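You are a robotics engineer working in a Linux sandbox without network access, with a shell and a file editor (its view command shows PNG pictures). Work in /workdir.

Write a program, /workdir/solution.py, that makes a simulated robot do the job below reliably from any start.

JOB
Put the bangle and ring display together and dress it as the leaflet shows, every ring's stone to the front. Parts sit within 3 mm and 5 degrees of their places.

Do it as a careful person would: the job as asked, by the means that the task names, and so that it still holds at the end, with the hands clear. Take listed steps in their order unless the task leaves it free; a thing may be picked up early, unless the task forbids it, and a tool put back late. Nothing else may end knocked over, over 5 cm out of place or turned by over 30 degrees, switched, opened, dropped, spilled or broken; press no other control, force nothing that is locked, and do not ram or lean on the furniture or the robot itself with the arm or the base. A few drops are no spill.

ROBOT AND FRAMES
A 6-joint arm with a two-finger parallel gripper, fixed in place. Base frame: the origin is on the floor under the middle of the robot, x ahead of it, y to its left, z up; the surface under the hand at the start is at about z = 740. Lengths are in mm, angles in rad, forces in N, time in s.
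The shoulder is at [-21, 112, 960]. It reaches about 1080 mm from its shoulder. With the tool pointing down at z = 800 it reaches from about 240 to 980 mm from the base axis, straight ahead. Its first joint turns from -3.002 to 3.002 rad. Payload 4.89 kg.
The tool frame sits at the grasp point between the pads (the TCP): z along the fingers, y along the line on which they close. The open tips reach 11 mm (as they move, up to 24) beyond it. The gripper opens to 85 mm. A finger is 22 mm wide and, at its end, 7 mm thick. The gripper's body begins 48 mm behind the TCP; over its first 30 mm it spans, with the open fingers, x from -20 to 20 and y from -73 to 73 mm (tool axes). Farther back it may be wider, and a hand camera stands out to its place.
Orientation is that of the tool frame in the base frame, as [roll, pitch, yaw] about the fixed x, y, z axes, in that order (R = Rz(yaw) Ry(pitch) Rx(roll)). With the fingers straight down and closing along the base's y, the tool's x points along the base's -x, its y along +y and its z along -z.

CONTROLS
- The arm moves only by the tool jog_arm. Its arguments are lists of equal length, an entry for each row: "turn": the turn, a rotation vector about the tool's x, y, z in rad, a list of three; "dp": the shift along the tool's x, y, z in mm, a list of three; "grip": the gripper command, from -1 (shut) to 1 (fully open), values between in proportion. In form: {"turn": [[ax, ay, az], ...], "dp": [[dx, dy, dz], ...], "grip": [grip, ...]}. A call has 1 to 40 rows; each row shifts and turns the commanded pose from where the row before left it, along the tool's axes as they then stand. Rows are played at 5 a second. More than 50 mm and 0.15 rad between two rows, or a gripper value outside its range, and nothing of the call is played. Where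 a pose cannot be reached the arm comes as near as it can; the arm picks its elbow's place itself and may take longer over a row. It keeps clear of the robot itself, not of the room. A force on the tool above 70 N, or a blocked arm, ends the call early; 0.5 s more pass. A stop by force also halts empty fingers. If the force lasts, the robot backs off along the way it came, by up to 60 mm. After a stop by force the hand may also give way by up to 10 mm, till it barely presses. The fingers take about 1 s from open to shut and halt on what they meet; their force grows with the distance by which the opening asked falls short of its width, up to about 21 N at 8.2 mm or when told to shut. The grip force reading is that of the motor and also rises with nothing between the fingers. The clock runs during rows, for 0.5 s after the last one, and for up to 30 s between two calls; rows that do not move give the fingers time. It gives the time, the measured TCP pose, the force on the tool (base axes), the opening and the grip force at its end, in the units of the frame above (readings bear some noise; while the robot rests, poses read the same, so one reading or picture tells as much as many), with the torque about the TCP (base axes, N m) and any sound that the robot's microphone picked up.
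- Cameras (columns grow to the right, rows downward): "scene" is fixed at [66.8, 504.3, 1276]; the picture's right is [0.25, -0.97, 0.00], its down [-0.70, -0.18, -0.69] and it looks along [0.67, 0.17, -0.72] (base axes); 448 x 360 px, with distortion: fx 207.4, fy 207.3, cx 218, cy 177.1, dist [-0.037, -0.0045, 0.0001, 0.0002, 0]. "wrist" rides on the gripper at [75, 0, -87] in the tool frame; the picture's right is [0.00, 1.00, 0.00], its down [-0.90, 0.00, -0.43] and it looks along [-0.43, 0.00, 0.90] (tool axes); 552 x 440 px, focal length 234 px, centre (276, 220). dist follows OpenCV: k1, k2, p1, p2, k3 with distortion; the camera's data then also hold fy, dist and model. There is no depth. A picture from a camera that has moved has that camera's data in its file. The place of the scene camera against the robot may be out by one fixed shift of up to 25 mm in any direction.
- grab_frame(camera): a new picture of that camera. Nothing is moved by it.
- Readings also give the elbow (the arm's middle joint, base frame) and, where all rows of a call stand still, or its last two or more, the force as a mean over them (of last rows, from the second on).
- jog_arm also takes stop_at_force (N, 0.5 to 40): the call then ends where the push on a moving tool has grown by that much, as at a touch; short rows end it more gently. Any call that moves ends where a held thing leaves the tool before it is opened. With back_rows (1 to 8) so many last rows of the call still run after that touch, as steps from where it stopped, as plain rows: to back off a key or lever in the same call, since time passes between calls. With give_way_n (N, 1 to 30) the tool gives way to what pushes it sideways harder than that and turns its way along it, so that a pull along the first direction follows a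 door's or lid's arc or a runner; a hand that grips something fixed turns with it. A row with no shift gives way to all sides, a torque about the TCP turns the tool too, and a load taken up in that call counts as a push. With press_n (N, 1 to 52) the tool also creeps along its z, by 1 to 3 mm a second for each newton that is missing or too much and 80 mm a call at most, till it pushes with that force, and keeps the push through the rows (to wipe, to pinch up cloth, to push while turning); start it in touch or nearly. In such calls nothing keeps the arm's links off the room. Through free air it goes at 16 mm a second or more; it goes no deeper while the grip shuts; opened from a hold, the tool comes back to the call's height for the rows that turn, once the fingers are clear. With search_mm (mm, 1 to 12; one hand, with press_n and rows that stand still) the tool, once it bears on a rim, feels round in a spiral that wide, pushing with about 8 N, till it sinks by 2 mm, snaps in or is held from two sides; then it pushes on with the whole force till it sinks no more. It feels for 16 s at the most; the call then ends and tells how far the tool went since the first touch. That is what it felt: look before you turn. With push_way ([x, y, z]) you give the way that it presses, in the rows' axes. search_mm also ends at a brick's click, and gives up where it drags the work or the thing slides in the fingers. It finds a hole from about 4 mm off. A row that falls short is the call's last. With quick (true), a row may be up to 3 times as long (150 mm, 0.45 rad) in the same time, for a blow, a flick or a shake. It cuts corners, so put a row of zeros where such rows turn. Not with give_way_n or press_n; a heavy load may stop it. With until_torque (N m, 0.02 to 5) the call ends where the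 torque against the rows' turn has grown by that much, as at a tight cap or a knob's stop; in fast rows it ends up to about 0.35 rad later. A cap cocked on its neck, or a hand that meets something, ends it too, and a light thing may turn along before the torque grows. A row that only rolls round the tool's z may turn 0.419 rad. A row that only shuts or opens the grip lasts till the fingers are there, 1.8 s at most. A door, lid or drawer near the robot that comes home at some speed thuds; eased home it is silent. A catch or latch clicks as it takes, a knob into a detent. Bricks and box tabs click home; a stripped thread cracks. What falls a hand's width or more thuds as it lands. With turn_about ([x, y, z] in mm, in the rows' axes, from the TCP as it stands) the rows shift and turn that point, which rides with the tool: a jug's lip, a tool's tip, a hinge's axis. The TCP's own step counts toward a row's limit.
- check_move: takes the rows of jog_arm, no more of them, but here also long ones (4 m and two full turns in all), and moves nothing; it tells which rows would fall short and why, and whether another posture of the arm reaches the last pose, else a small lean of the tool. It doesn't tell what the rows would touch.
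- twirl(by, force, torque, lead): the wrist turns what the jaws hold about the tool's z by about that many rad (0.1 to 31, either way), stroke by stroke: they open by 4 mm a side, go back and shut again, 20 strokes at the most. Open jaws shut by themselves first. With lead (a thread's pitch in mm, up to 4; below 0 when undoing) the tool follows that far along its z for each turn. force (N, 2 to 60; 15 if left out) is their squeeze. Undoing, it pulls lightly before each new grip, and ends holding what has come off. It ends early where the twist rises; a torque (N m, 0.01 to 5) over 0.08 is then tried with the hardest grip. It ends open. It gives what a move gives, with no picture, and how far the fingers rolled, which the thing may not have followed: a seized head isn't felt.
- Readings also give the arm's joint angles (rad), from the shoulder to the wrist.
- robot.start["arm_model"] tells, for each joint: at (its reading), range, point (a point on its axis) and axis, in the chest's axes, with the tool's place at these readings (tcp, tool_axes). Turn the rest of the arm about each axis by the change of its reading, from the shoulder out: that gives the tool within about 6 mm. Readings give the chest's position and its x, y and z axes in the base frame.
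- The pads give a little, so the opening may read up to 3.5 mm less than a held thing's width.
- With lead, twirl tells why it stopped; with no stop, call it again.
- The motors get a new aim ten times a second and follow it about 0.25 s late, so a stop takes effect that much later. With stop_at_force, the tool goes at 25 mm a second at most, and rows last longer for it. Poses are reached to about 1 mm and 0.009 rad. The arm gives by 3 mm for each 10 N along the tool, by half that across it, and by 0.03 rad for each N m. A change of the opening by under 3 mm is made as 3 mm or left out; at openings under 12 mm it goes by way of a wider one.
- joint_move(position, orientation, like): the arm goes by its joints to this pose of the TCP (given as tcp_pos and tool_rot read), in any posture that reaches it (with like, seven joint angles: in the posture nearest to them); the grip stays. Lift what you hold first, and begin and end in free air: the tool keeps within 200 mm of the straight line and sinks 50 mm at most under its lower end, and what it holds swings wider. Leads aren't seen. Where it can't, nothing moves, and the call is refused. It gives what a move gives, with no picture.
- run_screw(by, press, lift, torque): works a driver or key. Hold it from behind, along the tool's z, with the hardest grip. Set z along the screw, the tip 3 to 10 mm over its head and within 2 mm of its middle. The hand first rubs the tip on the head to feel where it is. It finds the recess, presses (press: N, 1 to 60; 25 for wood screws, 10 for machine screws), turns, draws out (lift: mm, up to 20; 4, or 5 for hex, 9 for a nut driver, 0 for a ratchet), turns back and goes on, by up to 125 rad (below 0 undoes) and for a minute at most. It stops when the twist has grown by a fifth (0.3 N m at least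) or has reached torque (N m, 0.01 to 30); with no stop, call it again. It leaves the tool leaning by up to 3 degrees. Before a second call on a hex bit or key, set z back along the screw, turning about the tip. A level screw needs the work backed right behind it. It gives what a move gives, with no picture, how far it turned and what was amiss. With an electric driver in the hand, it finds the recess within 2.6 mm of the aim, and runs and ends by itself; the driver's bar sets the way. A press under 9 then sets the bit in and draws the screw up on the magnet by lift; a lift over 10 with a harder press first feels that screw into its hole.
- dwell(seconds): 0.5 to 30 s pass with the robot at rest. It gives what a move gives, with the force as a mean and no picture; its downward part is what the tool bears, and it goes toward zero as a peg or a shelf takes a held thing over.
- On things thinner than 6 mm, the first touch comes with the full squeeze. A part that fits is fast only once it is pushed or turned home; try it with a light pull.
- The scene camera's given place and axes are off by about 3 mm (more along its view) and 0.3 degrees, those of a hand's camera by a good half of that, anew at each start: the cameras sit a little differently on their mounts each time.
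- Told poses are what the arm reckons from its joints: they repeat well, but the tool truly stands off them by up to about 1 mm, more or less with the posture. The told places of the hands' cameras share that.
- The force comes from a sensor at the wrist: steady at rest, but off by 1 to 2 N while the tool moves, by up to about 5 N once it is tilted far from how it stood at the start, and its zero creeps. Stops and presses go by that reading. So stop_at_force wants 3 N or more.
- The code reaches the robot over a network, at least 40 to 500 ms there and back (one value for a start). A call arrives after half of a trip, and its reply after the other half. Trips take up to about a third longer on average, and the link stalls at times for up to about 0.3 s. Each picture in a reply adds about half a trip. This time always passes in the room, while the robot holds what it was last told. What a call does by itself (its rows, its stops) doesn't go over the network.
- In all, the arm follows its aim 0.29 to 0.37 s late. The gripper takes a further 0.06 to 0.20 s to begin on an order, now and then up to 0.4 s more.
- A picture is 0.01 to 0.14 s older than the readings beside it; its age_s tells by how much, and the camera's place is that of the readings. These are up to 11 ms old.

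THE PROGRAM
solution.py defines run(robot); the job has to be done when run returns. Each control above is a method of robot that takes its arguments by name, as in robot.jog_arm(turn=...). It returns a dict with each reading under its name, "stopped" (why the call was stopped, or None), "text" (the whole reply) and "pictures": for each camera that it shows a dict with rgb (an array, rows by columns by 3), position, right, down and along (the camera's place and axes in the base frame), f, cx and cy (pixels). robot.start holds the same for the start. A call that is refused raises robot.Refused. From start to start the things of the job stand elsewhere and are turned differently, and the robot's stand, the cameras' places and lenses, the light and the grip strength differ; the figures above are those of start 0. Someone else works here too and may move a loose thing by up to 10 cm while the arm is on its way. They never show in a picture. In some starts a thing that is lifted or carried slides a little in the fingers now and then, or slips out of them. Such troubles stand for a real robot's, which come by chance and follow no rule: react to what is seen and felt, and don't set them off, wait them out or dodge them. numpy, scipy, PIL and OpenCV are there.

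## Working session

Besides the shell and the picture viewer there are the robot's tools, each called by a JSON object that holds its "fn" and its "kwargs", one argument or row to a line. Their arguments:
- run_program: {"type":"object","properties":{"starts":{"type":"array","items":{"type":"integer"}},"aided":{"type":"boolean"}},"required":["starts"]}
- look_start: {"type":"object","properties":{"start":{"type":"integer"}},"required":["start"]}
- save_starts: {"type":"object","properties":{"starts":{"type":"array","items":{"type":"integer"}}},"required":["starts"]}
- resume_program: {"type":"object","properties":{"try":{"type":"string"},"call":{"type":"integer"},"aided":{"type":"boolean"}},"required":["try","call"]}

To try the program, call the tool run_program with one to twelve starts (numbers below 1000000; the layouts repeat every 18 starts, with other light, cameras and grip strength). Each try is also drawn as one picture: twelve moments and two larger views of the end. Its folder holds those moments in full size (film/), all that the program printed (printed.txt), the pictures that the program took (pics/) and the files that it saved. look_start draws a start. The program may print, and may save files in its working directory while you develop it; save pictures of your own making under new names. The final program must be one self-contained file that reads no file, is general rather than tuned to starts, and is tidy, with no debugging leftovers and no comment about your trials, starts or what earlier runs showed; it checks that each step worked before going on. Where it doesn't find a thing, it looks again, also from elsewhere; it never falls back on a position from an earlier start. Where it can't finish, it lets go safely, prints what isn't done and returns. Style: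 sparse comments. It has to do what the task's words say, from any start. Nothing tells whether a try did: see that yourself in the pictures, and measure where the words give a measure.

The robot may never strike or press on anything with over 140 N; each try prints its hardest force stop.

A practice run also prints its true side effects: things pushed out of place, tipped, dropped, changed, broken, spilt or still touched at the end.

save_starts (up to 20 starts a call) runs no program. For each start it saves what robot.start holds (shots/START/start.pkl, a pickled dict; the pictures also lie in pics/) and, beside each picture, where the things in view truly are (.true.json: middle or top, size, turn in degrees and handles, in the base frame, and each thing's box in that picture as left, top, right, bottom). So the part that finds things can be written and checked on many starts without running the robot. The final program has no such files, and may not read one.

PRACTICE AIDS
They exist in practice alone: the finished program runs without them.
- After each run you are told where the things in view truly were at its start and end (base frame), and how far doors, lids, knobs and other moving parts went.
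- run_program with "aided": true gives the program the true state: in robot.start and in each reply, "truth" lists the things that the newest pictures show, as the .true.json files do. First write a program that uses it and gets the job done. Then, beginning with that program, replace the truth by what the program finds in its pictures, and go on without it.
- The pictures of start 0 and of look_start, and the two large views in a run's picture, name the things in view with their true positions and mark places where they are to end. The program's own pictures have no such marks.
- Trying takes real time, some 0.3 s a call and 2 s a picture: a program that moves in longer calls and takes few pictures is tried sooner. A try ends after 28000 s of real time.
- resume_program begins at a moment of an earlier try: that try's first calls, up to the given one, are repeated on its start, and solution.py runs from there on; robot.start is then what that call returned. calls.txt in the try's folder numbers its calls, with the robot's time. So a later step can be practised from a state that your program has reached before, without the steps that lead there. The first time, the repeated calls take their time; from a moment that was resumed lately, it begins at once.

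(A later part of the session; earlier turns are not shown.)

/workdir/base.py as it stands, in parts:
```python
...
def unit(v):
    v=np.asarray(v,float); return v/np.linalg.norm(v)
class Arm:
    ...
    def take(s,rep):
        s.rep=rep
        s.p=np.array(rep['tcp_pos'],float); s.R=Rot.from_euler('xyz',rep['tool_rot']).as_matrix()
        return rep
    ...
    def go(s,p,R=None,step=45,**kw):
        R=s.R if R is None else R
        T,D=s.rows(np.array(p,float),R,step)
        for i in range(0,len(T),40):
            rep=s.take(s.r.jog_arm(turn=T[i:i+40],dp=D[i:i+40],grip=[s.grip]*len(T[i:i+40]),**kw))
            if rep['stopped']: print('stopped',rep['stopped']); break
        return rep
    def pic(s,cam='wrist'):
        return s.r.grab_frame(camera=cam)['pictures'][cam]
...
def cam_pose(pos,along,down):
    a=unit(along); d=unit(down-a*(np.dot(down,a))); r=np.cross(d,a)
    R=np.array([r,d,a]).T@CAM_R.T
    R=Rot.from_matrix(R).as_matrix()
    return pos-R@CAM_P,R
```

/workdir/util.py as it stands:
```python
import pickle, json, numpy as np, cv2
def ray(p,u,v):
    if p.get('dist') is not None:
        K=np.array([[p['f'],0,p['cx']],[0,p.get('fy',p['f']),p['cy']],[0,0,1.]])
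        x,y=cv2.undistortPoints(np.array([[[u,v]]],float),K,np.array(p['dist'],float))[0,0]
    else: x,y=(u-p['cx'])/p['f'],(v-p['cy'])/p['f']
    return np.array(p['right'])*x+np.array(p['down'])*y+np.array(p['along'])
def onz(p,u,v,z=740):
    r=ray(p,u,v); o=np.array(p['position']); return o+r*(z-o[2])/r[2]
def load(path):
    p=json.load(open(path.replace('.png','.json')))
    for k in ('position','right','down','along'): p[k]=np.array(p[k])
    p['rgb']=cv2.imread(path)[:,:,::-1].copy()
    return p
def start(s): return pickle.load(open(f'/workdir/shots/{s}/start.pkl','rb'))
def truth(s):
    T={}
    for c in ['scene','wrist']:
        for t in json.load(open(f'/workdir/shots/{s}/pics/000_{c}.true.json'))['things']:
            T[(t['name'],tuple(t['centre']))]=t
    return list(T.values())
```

View /workdir/v/a.png

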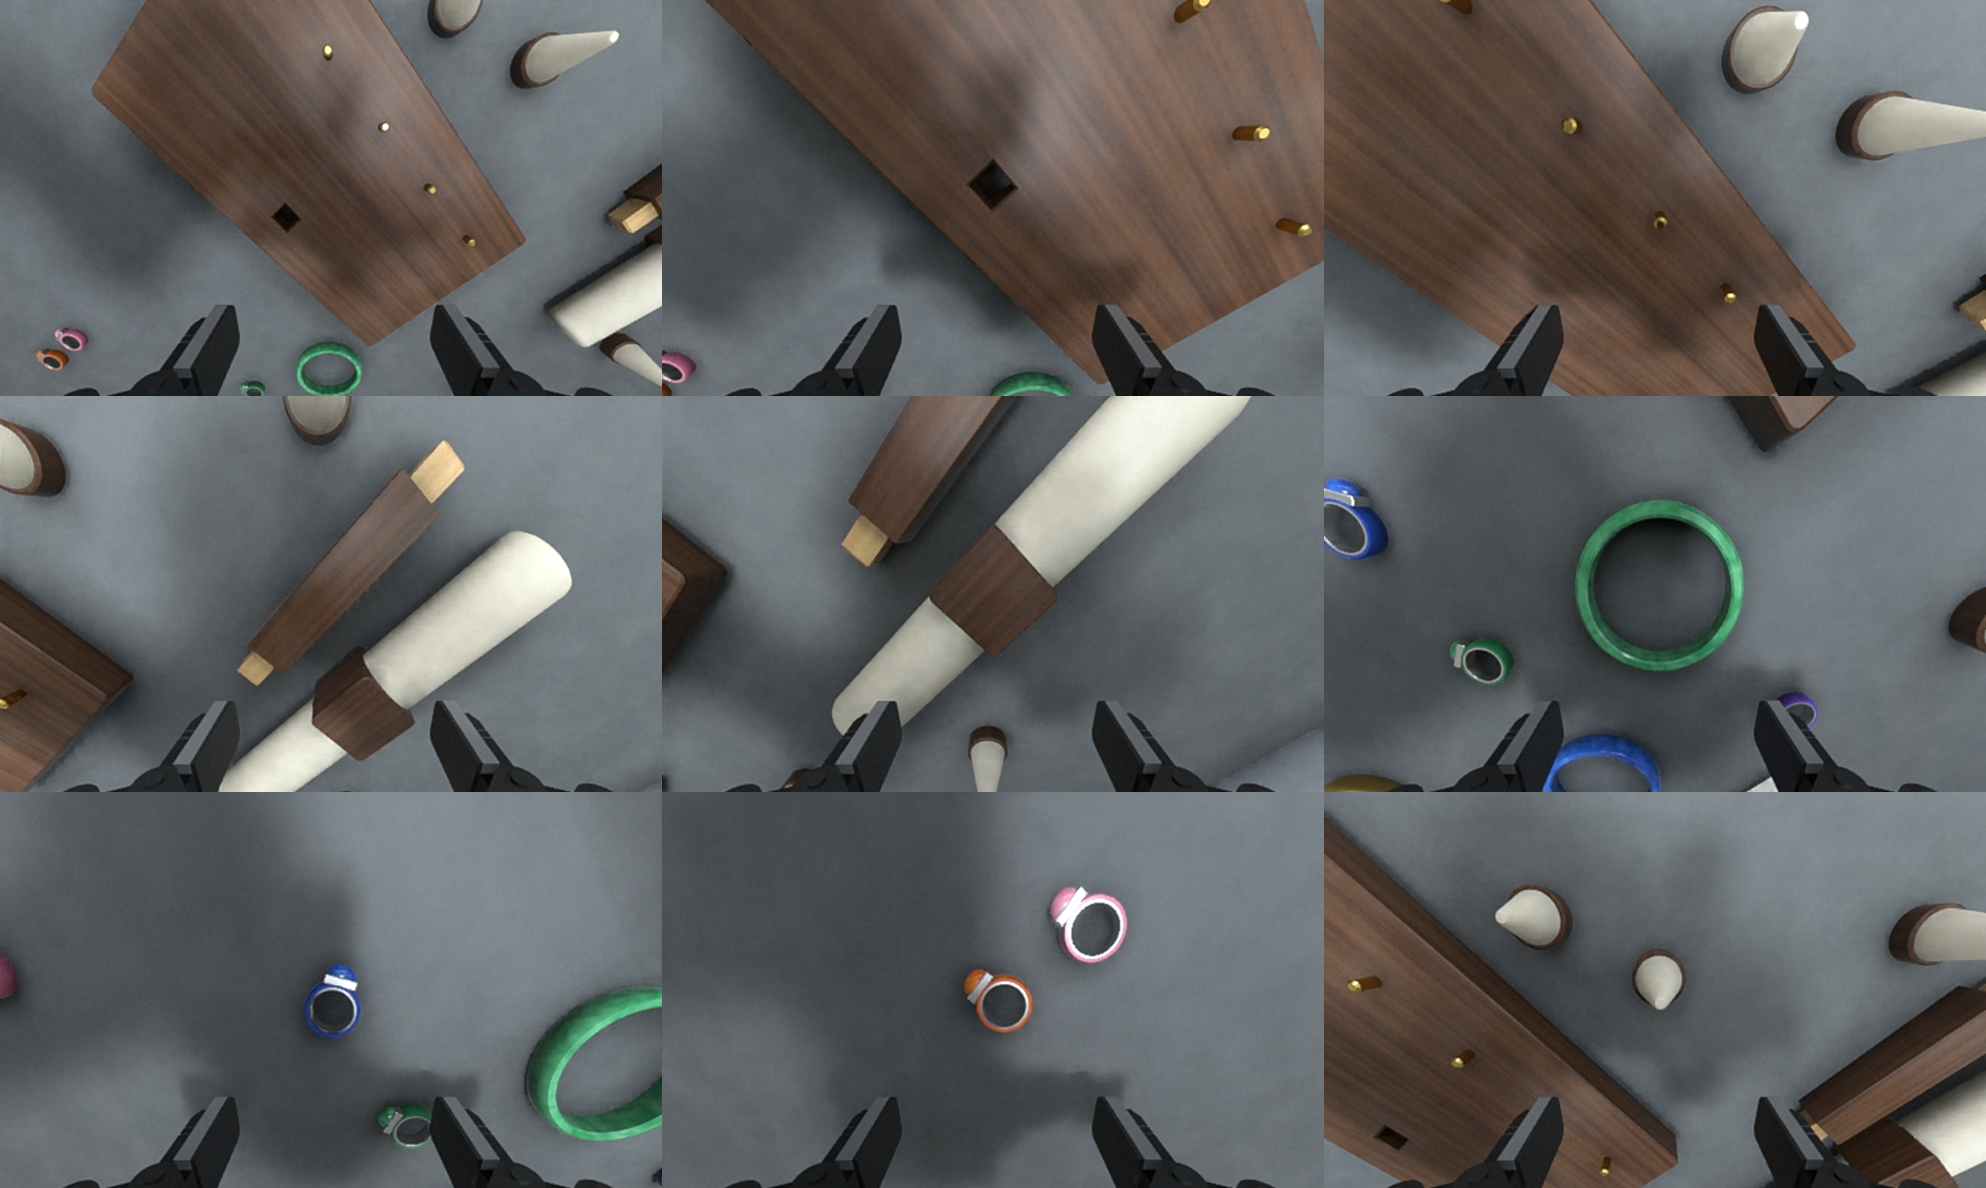

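```bash
cd /workdir; cat >> util.py <<'E'
def proj(p,P):
    P=np.asarray(P,float)-p['position'];z=P@p['along']
    return np.stack([P@p['right']/z*p['f']+p['cx'],P@p['down']/z*p['f']+p['cy']],-1)
def ortho(p,c,yaw,z,w,h,s,grid=10):
    a,b=np.meshgrid(np.arange(-w/2,w/2,1/s),np.arange(h/2,-h/2,-1/s))
    y=np.radians(yaw)
    P=np.stack([c[0]+a*np.cos(y)-b*np.sin(y),c[1]+a*np.sin(y)+b*np.cos(y),a*0+z],-1)
    uv=proj(p,P).astype('f')
    im=cv2.remap(p['rgb'],uv[...,0],uv[...,1],cv2.INTER_CUBIC)[:,:,::-1].copy()
    if grid:
        for x in np.arange(-(w//2//grid)*grid,w/2,grid):
            for yy in np.arange(-(h//2//grid)*grid,h/2,grid):
                cv2.circle(im,(int(round((x+w/2)*s)),int(round((h/2-yy)*s))),1,(0,255,255) if x==0 or yy==0 else (255,0,255),-1)
    return im
E
python3 - <<'E'
from util import *
import glob
fs=sorted(glob.glob('runs/004_start0/pics/*wrist.png'))[13:]
P=[load(f) for f in fs]
a=ortho(P[3],(317,760),138+90,768,180,40,10)
a2=ortho(P[3],(317,760),138+90,762,180,40,10)
b=np.hstack([ortho(P[1],(363.5,418.8),-138,770,36,36,10),ortho(P[6],(520,317),-106,749,36,36,10),ortho(P[7],(535,131),-37,749,36,36,10),ortho(P[5],(552,451),0,755,90,90,4),ortho(P[4],(393,778),-46,786,60,60,6)])
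cv2.imwrite('v/a.png',np.vstack([a,a2,b]))
E
```

```text
(no output)
```

View /workdir/v/a.png

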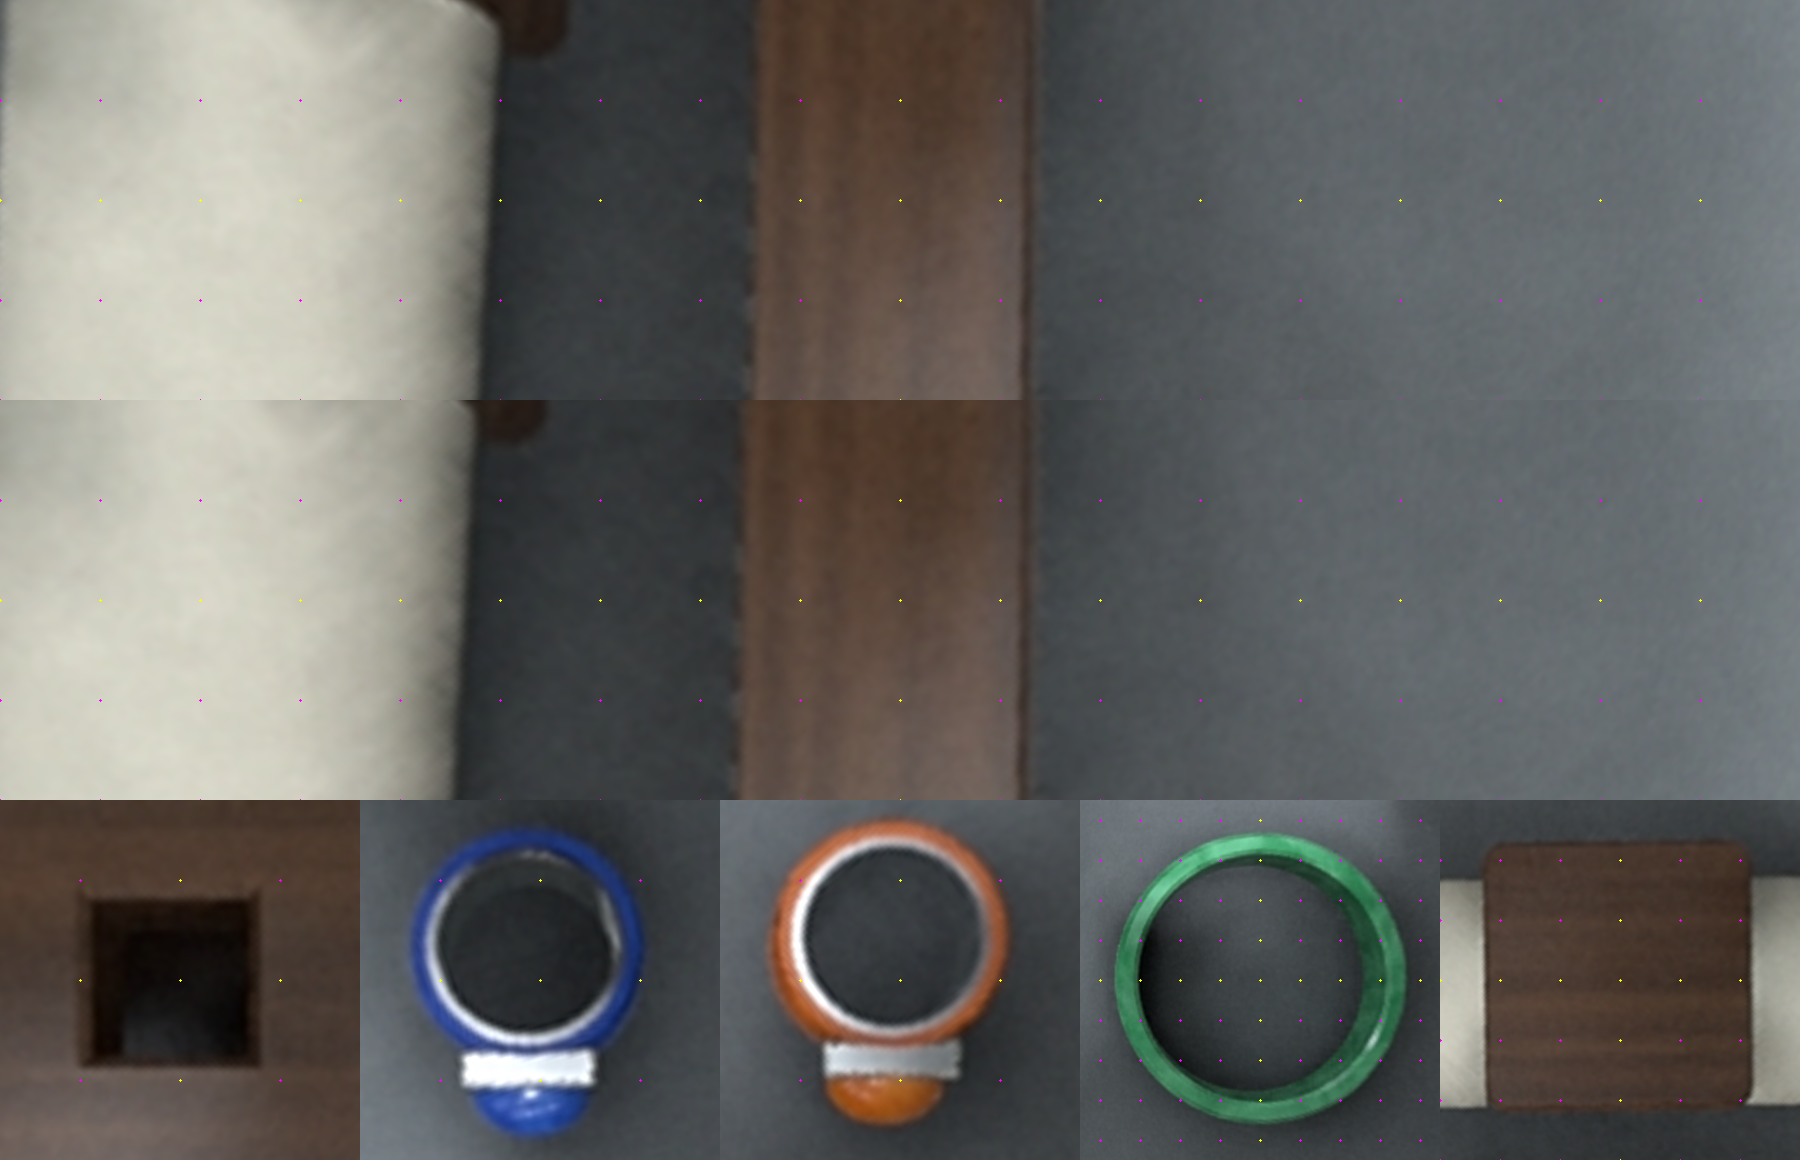

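```bash
cd /workdir; python3 - <<'E'
from util import *
import glob
fs=sorted(glob.glob('runs/004_start0/pics/*wrist.png'))[13:]
P=[load(f) for f in fs]
a=ortho(P[3],(317,760),138,768,180,36,10)
a2=ortho(P[3],(317,760),138,762,180,36,10)
ims=[]
for s in (1,3,4,9,10,17):
    d=start(s);p=d['pictures']['scene']
    T={t['name']:t for t in truth(s)}
    a_,b_=np.meshgrid(np.arange(-400,1400,3.),np.arange(1300,-500,-3.)+(-800 if s==4 else 0))
    Q=np.stack([a_,b_,a_*0+740],-1)-p['position'];z=Q@p['along'];x=Q@p['right']/z;y=Q@p['down']/z;r=x*x+y*y;k=1+p['dist'][0]*r+p['dist'][1]*r*r
    u=(x*k*p['f']+p['cx']);v=y*k*p['fy']+p['cy'];u[(z<1)|(r>3)]=-9
    im=cv2.remap(p['rgb'],u.astype('f'),v.astype('f'),cv2.INTER_LINEAR)[:,:,::-1].copy()
    im[(np.abs((a_+1.5)%200-1.5)<1.6)&(np.abs((b_+6)%200-6)<6)]=(0,255,255);im[(np.abs((b_+1.5)%200-1.5)<1.6)&(np.abs((a_+6)%200-6)<6)]=(0,255,255)
    im[np.hypot(a_,b_)<15]=(0,0,255)
    ims.append(im)
cv2.imwrite('v/a.png',np.vstack([a,a2,np.hstack(ims[:3]),np.hstack(ims[3:])]))
E
```

```text
(no output)
```

View /workdir/v/a.png

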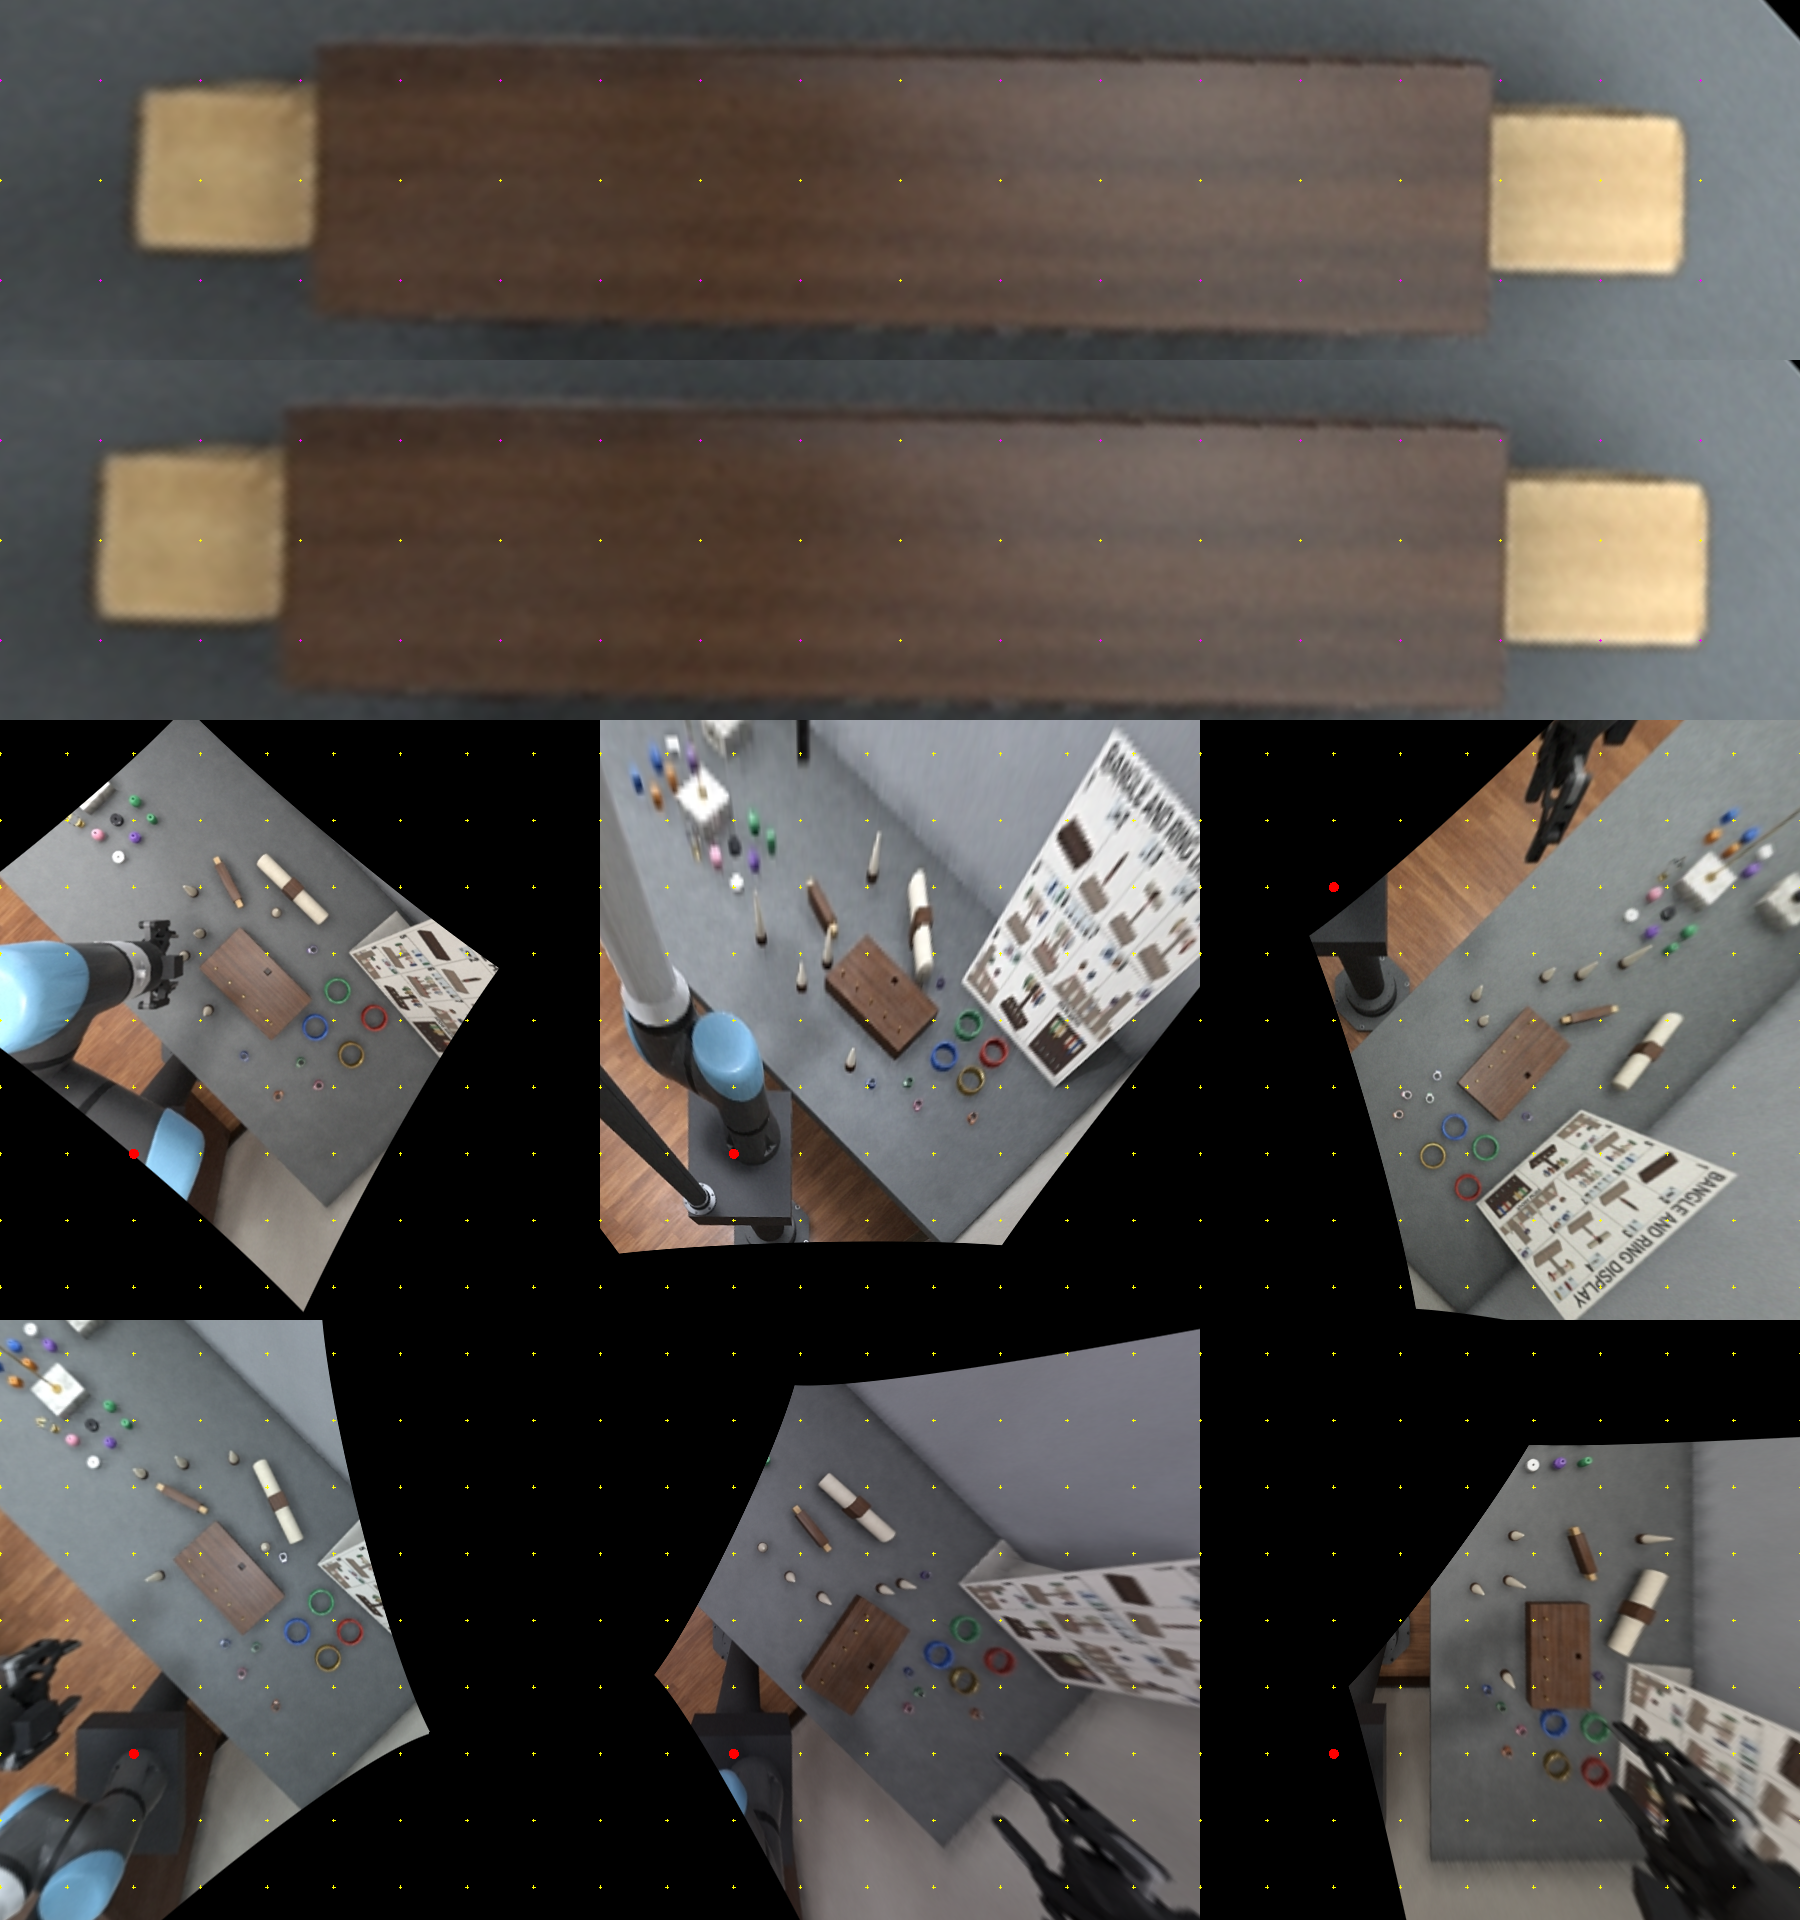

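```bash
cd /workdir
python3 - <<'E'
from util import *
for s in range(18):
    d=start(s); m=d['arm_model']; print(s,d['chest position'],m['point'][0],m['range'][0],m['range'][6], max((round(np.hypot(t['centre'][0]-60,t['centre'][1])),t['name']) for t in truth(s)))
E
cat base.py > solution.py; cat >> solution.py <<'E'
def down(yaw,tilt=0):
    x=np.array([np.cos(yaw),np.sin(yaw),0]); z=np.array([0,0,-1.]); R=np.array([x,np.cross(z,x),z]).T
    return R@Rot.from_rotvec([0,tilt,0]).as_matrix()
def run(robot):
    A=Arm(robot)
    def err(p,R,t): print(t,np.round(A.p-p,1),np.round(Rot.from_matrix(A.R@R.T).as_rotvec()*1000,0),A.rep['force'],A.rep['width'],A.rep['time_s'],A.rep['stopped'])
    R0=down(np.pi); p=np.array([560,60,850.])
    A.go(p,R0); err(p,R0,'go')
    for i in range(2):
        A.take(robot.jog_arm(turn=[[0,0,0]],dp=[[0,0,0]],grip=[1])); err(p,R0,'zero')
    for i in range(2):
        A.go(p,R0); err(p,R0,'again')
    for i in range(4):
        p=p+[0.5,0,0]; A.take(robot.jog_arm(turn=[[0,0,0]],dp=[[-0.5,0,0]],grip=[1])); err(p,R0,'half')
    for g in (1,0.74,0.1,-0.3,-0.5,-1):
        A.grip=g; p=np.array([560,60,775.]); A.go(p,R0); A.go(p,R0); A.go(p,R0)
        A.pic()
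        A.go(p-[0,0,35],R0,step=1.5,stop_at_force=4); A.take(robot.dwell(seconds=0.5)); err(np.array([560,60,740.]),R0,'touch %g'%g)
    A.grip=1
    A.go([450,250,1000],R0)
    c=robot.start['pictures']['scene']['position']
    p,R=cam_pose(np.array([480,330,1080.]),c-[480,330,1080],np.array([0,0,1.]))
    A.take(robot.joint_move(position=p.tolist(),orientation=Rot.from_matrix(R).as_euler('xyz').tolist())); A.pic(); print(A.rep['text'])
E
```

```text
0 [-0.0, -0.0, 959.9] [60.0, 0.0, 0.0] [-2.96706, 2.96706] [-3.05433, 3.05433] (900, 'medium ring cone')
1 [-0.0, 0.0, 960.0] [60.0, 0.0, 0.0] [-2.96706, 2.96706] [-3.05433, 3.05433] (895, 'bangle bar')
2 [-0.1, 0.1, 960.1] [60.0, 0.0, 0.0] [-2.96706, 2.96706] [-3.05433, 3.05433] (881, 'bangle bar')
3 [0.1, 0.1, 960.1] [60.0, 0.0, 0.0] [-2.96706, 2.96706] [-3.05433, 3.05433] (881, 'medium ring cone')
4 [-0.3, -0.2, 959.9] [60.0, 0.0, 0.0] [-2.96706, 2.96706] [-3.05433, 3.05433] (998, 'bangle bar')
5 [0.0, 0.0, 960.0] [60.0, 0.0, 0.0] [-2.96706, 2.96706] [-3.05433, 3.05433] (805, 'bangle bar')
6 [0.0, 0.1, 959.9] [60.0, 0.0, 0.0] [-2.96706, 2.96706] [-3.05433, 3.05433] (969, 'bangle bar')
7 [-0.1, -0.0, 960.0] [60.0, 0.0, 0.0] [-2.96706, 2.96706] [-3.05433, 3.05433] (863, 'medium ring cone')
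8 [0.1, 0.0, 960.1] [60.0, 0.0, 0.0] [-2.96706, 2.96706] [-3.05433, 3.05433] (1020, 'bangle bar')
9 [-0.2, 0.0, 960.2] [60.0, 0.0, 0.0] [-2.96706, 2.96706] [-3.05433, 3.05433] (930, 'medium ring cone')
10 [-0.1, 0.0, 960.0] [60.0, 0.0, 0.0] [-2.96706, 2.96706] [-3.05433, 3.05433] (807, 'bangle bar')
11 [0.0, 0.0, 960.0] [60.0, 0.0, 0.0] [-2.96706, 2.96706] [-3.05433, 3.05433] (980, 'bangle bar')
12 [-0.0, 0.1, 960.0] [60.0, 0.0, 0.0] [-2.96706, 2.96706] [-3.05433, 3.05433] (1017, 'bangle bar')
13 [-0.0, 0.1, 960.0] [60.0, 0.0, 0.0] [-2.96706, 2.96706] [-3.05433, 3.05433] (1044, 'bangle bar')
14 [0.1, -0.1, 960.0] [60.0, 0.0, 0.0] [-2.96706, 2.96706] [-3.05433, 3.05433] (971, 'bangle bar')
15 [-0.0, 0.2, 960.1] [60.0, 0.0, 0.0] [-2.96706, 2.96706] [-3.05433, 3.05433] (936, 'bangle bar')
16 [0.0, 0.1, 960.2] [60.0, 0.0, 0.0] [-2.96706, 2.96706] [-3.05433, 3.05433] (881, 'medium ring cone')
17 [-0.0, 0.1, 960.0] [60.0, 0.0, 0.0] [-2.96706, 2.96706] [-3.05433, 3.05433] (1076, 'medium ring cone')
```

{"fn": "run_program", "kwargs": {
  "starts": [2]
}}

```text
start 2: the program ran to its end; ended at 63 s after 48 calls; force stops 0; side effects: none; picture: runs/005_start2/film.png
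truly, at the start (base frame, mm): display board middle [365.0, 446.0, 761.0], turned -52.0 degrees; square post middle [252.0, 710.0, 754.0], turned 36.0 degrees; bangle bar middle [459.0, 785.0, 763.0], turned 121.0 degrees; jade bangle middle [638.0, 393.0, 747.0], turned -50.0 degrees; gilt bangle middle [661.0, 244.0, 747.0], turned -41.0 degrees; carnelian bangle middle [716.0, 323.0, 747.0], turned -45.0 degrees; lapis bangle middle [555.0, 317.0, 747.0], turned -46.0 degrees; short ring cone middle [409.0, 683.0, 766.0], turned 170.0 degrees; orange enamel ring middle [472.0, 136.0, 744.0], turned 3.0 degrees; medium ring cone middle [202.0, 608.0, 774.0], turned 152.0 degrees; blue enamel ring middle [347.0, 220.0, 744.0], turned 1.0 degrees; tall ring cone middle [258.0, 853.0, 782.0], turned -127.0 degrees; purple enamel ring middle [537.0, 593.0, 744.0], turned 60.0 degrees; medium ring cone middle [44.0, 730.0, 774.0], turned 54.0 degrees; green enamel ring middle [456.0, 221.0, 744.0], turned -78.0 degrees; short ring cone middle [481.0, 624.0, 766.0], turned -22.0 degrees
truly, at the end (base frame, mm): display board middle [365.0, 446.0, 761.0], turned -52.0 degrees; square post middle [252.0, 710.0, 754.0], turned 36.0 degrees; bangle bar middle [459.0, 785.0, 763.0], turned 121.0 degrees; jade bangle middle [638.0, 393.0, 747.0], turned -50.0 degrees; gilt bangle middle [661.0, 244.0, 747.0], turned -41.0 degrees; carnelian bangle middle [716.0, 323.0, 747.0], turned -45.0 degrees; lapis bangle middle [555.0, 317.0, 747.0], turned -46.0 degrees; short ring cone middle [409.0, 683.0, 766.0], turned 170.0 degrees; orange enamel ring middle [472.0, 136.0, 744.0], turned 3.0 degrees; medium ring cone middle [202.0, 608.0, 774.0], turned 152.0 degrees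; blue enamel ring middle [347.0, 220.0, 744.0], turned 1.0 degrees; tall ring cone middle [258.0, 853.0, 782.0], turned -127.0 degrees; purple enamel ring middle [537.0, 593.0, 744.0], turned 60.0 degrees; medium ring cone middle [44.0, 730.0, 774.0], turned 54.0 degrees; green enamel ring middle [456.0, 221.0, 744.0], turned -78.0 degrees; short ring cone middle [481.0, 624.0, 766.0], turned -22.0 degrees
go [-0.7 -0.3  0.5] [2. 3. 1.] [-0.1, -0.8, 1.0] 85.2 2.1 None
zero [-0.1 -0.8  0.1] [-1.  0. -2.] [-0.3, 0.0, 0.9] 85.2 3.1 None
zero [-0.1 -0.8  0.2] [-1.  0. -2.] [-0.2, -0.2, 0.9] 85.2 4.1 None
again [0.5 0.5 0.4] [-1.  0. -0.] [-0.4, -0.2, 1.0] 85.2 5.0 None
again [-0.8 -0.1  0.1] [-1.  0. -0.] [-0.5, -0.2, 0.2] 85.2 6.0 None
half [-0.4 -0.3  0.1] [-1.  0. -0.] [-0.5, -0.2, 0.5] 85.2 7.0 None
half [-0.8 -0.3  0.1] [-1.  0. -0.] [-0.4, -0.2, 0.2] 85.2 7.9 None
half [ 0.  -0.1 -0.1] [-1.  0. -0.] [-0.5, -0.2, -0.1] 85.2 8.9 None
half [-0.5 -0.2 -0.1] [-1.  0. -0.] [-0.3, -0.1, 0.2] 85.2 9.9 None
stopped stopped in row 19: the force on the tool changed by as much as was asked; the commanded pose now lies on the row's line, as far along as the tool got
touch 1 [ 0.   0.2 10.7] [-1.  0. -0.] [0.0, 0.8, 1.2] 85.2 18.6 None
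stopped stopped in row 16: the force on the tool changed by as much as was asked; the commanded pose now lies on the row's line, as far along as the tool got
touch 0.74 [ 0.1 -0.1 14.9] [-4. -5. -0.] [0.7, 0.0, 2.0] 74.4 27.2 None
stopped stopped in row 12: the force on the tool changed by as much as was asked; the commanded pose now lies on the row's line, as far along as the tool got
touch 0.1 [-0.5  0.5 21.1] [ 0.  2. -1.] [-0.1, -0.6, 1.0] 47.2 35.0 None
stopped stopped in row 10: the force on the tool changed by as much as was asked; the commanded pose now lies on the row's line, as far along as the tool got
touch -0.3 [ 0.3  0.3 23.3] [ 0.  2. -1.] [0.6, -0.6, 0.1] 30.4 41.8 None
stopped stopped in row 10: the force on the tool changed by as much as was asked; the commanded pose now lies on the row's line, as far along as the tool got
touch -0.5 [-0.1 -0.5 23.8] [ 2.  5. -4.] [0.2, -0.1, 1.1] 21.2 49.2 None
stopped stopped in row 11: the force on the tool changed by as much as was asked; the commanded pose now lies on the row's line, as far along as the tool got
touch -1 [ 0.1  0.2 23.7] [ 2.  4. -4.] [-0.2, -0.5, 0.5] 0.0 56.7 None
time_s: 62.7
tcp_pos: [459.2, 406.8, 1162.5]
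tool_rot: [0.021, 1.48, 1.857]
force: [-2.6, 2.5, 1.5]
torque: [-0.15, -0.12, -0.21]
width: 85.2
grip_force: 0.0
joint angles: [0.086, 0.36, 0.0, 1.543, -0.136, 0.201, 2.683]
elbow: [209.3, 19.9, 1358.0]
chest position: [-0.1, 0.1, 960.1]
chest axes: [[1.0, 0.0, 0.0], [0.0, 1.0, 0.0], [0.0, 0.0, 1.0]]
```

```bash
cd /workdir; python3 - <<'E'
import cv2,glob,numpy as np
fs=sorted(glob.glob('runs/005_start2/pics/*wrist.png'))[1:]
ims=[cv2.imread(f) for f in fs]
ims=[cv2.convertScaleAbs(i,alpha=1.6) for i in ims]
cv2.imwrite('v/a.png',np.vstack([np.hstack([ims[1],ims[2],ims[3]]),np.hstack([ims[4],ims[5],cv2.imread(fs[6])])]))
E
```

```text
(no output)
```

View /workdir/v/a.png

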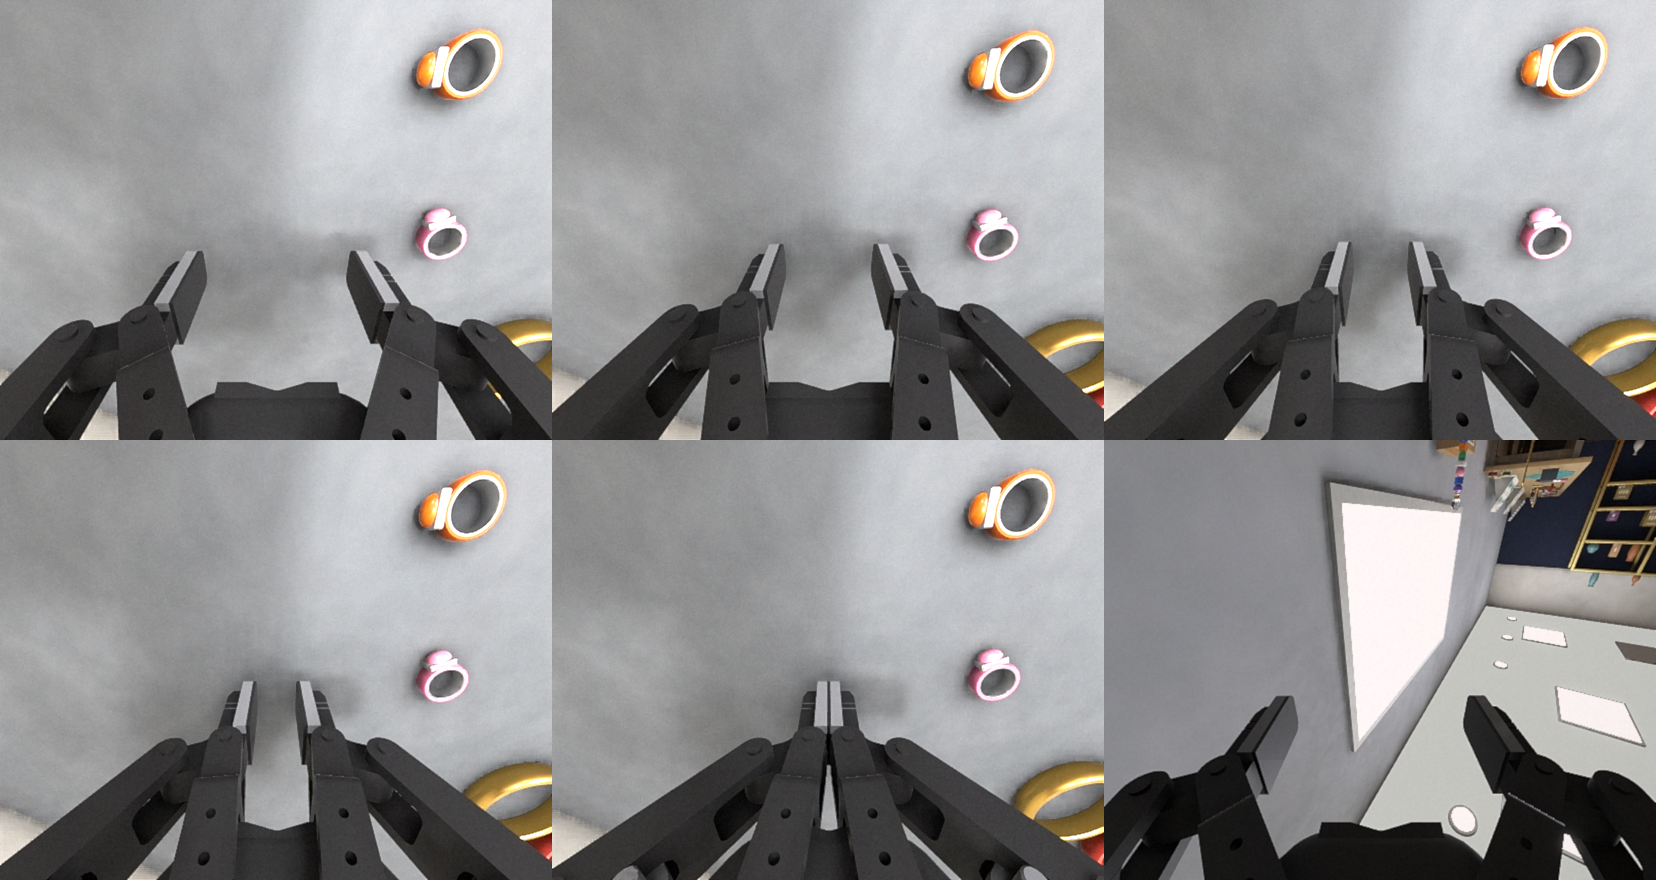

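```bash
cd /workdir
cat base.py > solution.py; cat >> solution.py <<'E'
def down(yaw,tilt=0):
    x=np.array([np.cos(yaw),np.sin(yaw),0]); z=np.array([0,0,-1.]); R=np.array([x,np.cross(z,x),z]).T
    return R@Rot.from_rotvec([0,tilt,0]).as_matrix()
def run(robot):
    A=Arm(robot)
    s=robot.start['pictures']['scene']
    h=unit(s['along']*[1,1,0]); yaw=np.arctan2(h[1],h[0])
    p=s['position']+h*190+[0,0,-190]
    print(p,yaw)
    for y,g in ((yaw+np.pi/2,1),(yaw+np.pi,1),(yaw+np.pi,-0.3)):
        A.grip=g
        A.go(p,down(y)); A.go(p,down(y)); A.pic('scene'); print(A.rep['tcp_pos'],A.rep['tool_rot'],A.rep['joint angles'])
E
```

```text
(no output)
```

{"fn": "run_program", "kwargs": {
  "starts": [0]
}}

```text
start 0: the program ran to its end; ended at 11 s after 9 calls; force stops 0; side effects: none; picture: runs/006_start0/film.png
truly, at the start (base frame, mm): display board middle [330.0, 456.0, 761.0], turned -138.0 degrees; square post middle [317.0, 760.0, 754.0], turned 48.0 degrees; bangle bar middle [393.0, 778.0, 763.0], turned -46.0 degrees; jade bangle middle [552.0, 451.0, 747.0], turned -50.0 degrees; gilt bangle middle [711.0, 245.0, 747.0], turned -64.0 degrees; carnelian bangle middle [773.0, 343.0, 747.0], turned -38.0 degrees; lapis bangle middle [677.0, 413.0, 747.0], turned -65.0 degrees; short ring cone middle [227.0, 537.0, 766.0], turned -99.0 degrees; orange enamel ring middle [535.0, 131.0, 744.0], turned -37.0 degrees; medium ring cone middle [258.0, 602.0, 774.0], turned -91.0 degrees; blue enamel ring middle [520.0, 317.0, 744.0], turned -106.0 degrees; tall ring cone middle [234.0, 752.0, 782.0], turned -119.0 degrees; purple enamel ring middle [623.0, 526.0, 744.0], turned 27.0 degrees; medium ring cone middle [520.0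, 773.0, 774.0], turned 103.0 degrees; green enamel ring middle [586.0, 356.0, 744.0], turned -25.0 degrees; short ring cone middle [565.0, 613.0, 766.0], turned -18.0 degrees
truly, at the end (base frame, mm): display board middle [330.0, 456.0, 761.0], turned -138.0 degrees; square post middle [317.0, 760.0, 754.0], turned 48.0 degrees; bangle bar middle [393.0, 778.0, 763.0], turned -46.0 degrees; jade bangle middle [552.0, 451.0, 747.0], turned -50.0 degrees; gilt bangle middle [711.0, 245.0, 747.0], turned -64.0 degrees; carnelian bangle middle [773.0, 343.0, 747.0], turned -38.0 degrees; lapis bangle middle [677.0, 413.0, 747.0], turned -65.0 degrees; short ring cone middle [227.0, 537.0, 766.0], turned -99.0 degrees; orange enamel ring middle [535.0, 131.0, 744.0], turned -37.0 degrees; medium ring cone middle [258.0, 602.0, 774.0], turned -91.0 degrees; blue enamel ring middle [520.0, 317.0, 744.0], turned -106.0 degrees; tall ring cone middle [234.0, 752.0, 782.0], turned -119.0 degrees; medium ring cone middle [520.0, 773.0, 774.0], turned 103.0 degrees; green enamel ring middle [586.0, 356.0, 744.0], turned -25.0 degrees; short ring cone middle [565.0, 613.0, 766.0], turned -18.0 degrees; pink enamel ring middle [505.0, 165.0, 744.0], turned -37.0 degrees
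[ 250.91763896  551.21156601 1086.        ] 0.2494829798829462
[251.2, 551.3, 1086.1] [3.136, 0.0, 1.822] [1.007, 0.187, 0.0, 1.511, 1.702, 1.574, 2.325]
[251.0, 551.4, 1086.2] [-3.14, 0.002, -2.89] [1.007, 0.188, 0.0, 1.508, 1.696, 1.573, 0.756]
[251.6, 550.8, 1085.9] [-3.14, 0.002, -2.89] [1.005, 0.187, 0.0, 1.511, 1.698, 1.573, 0.754]
```

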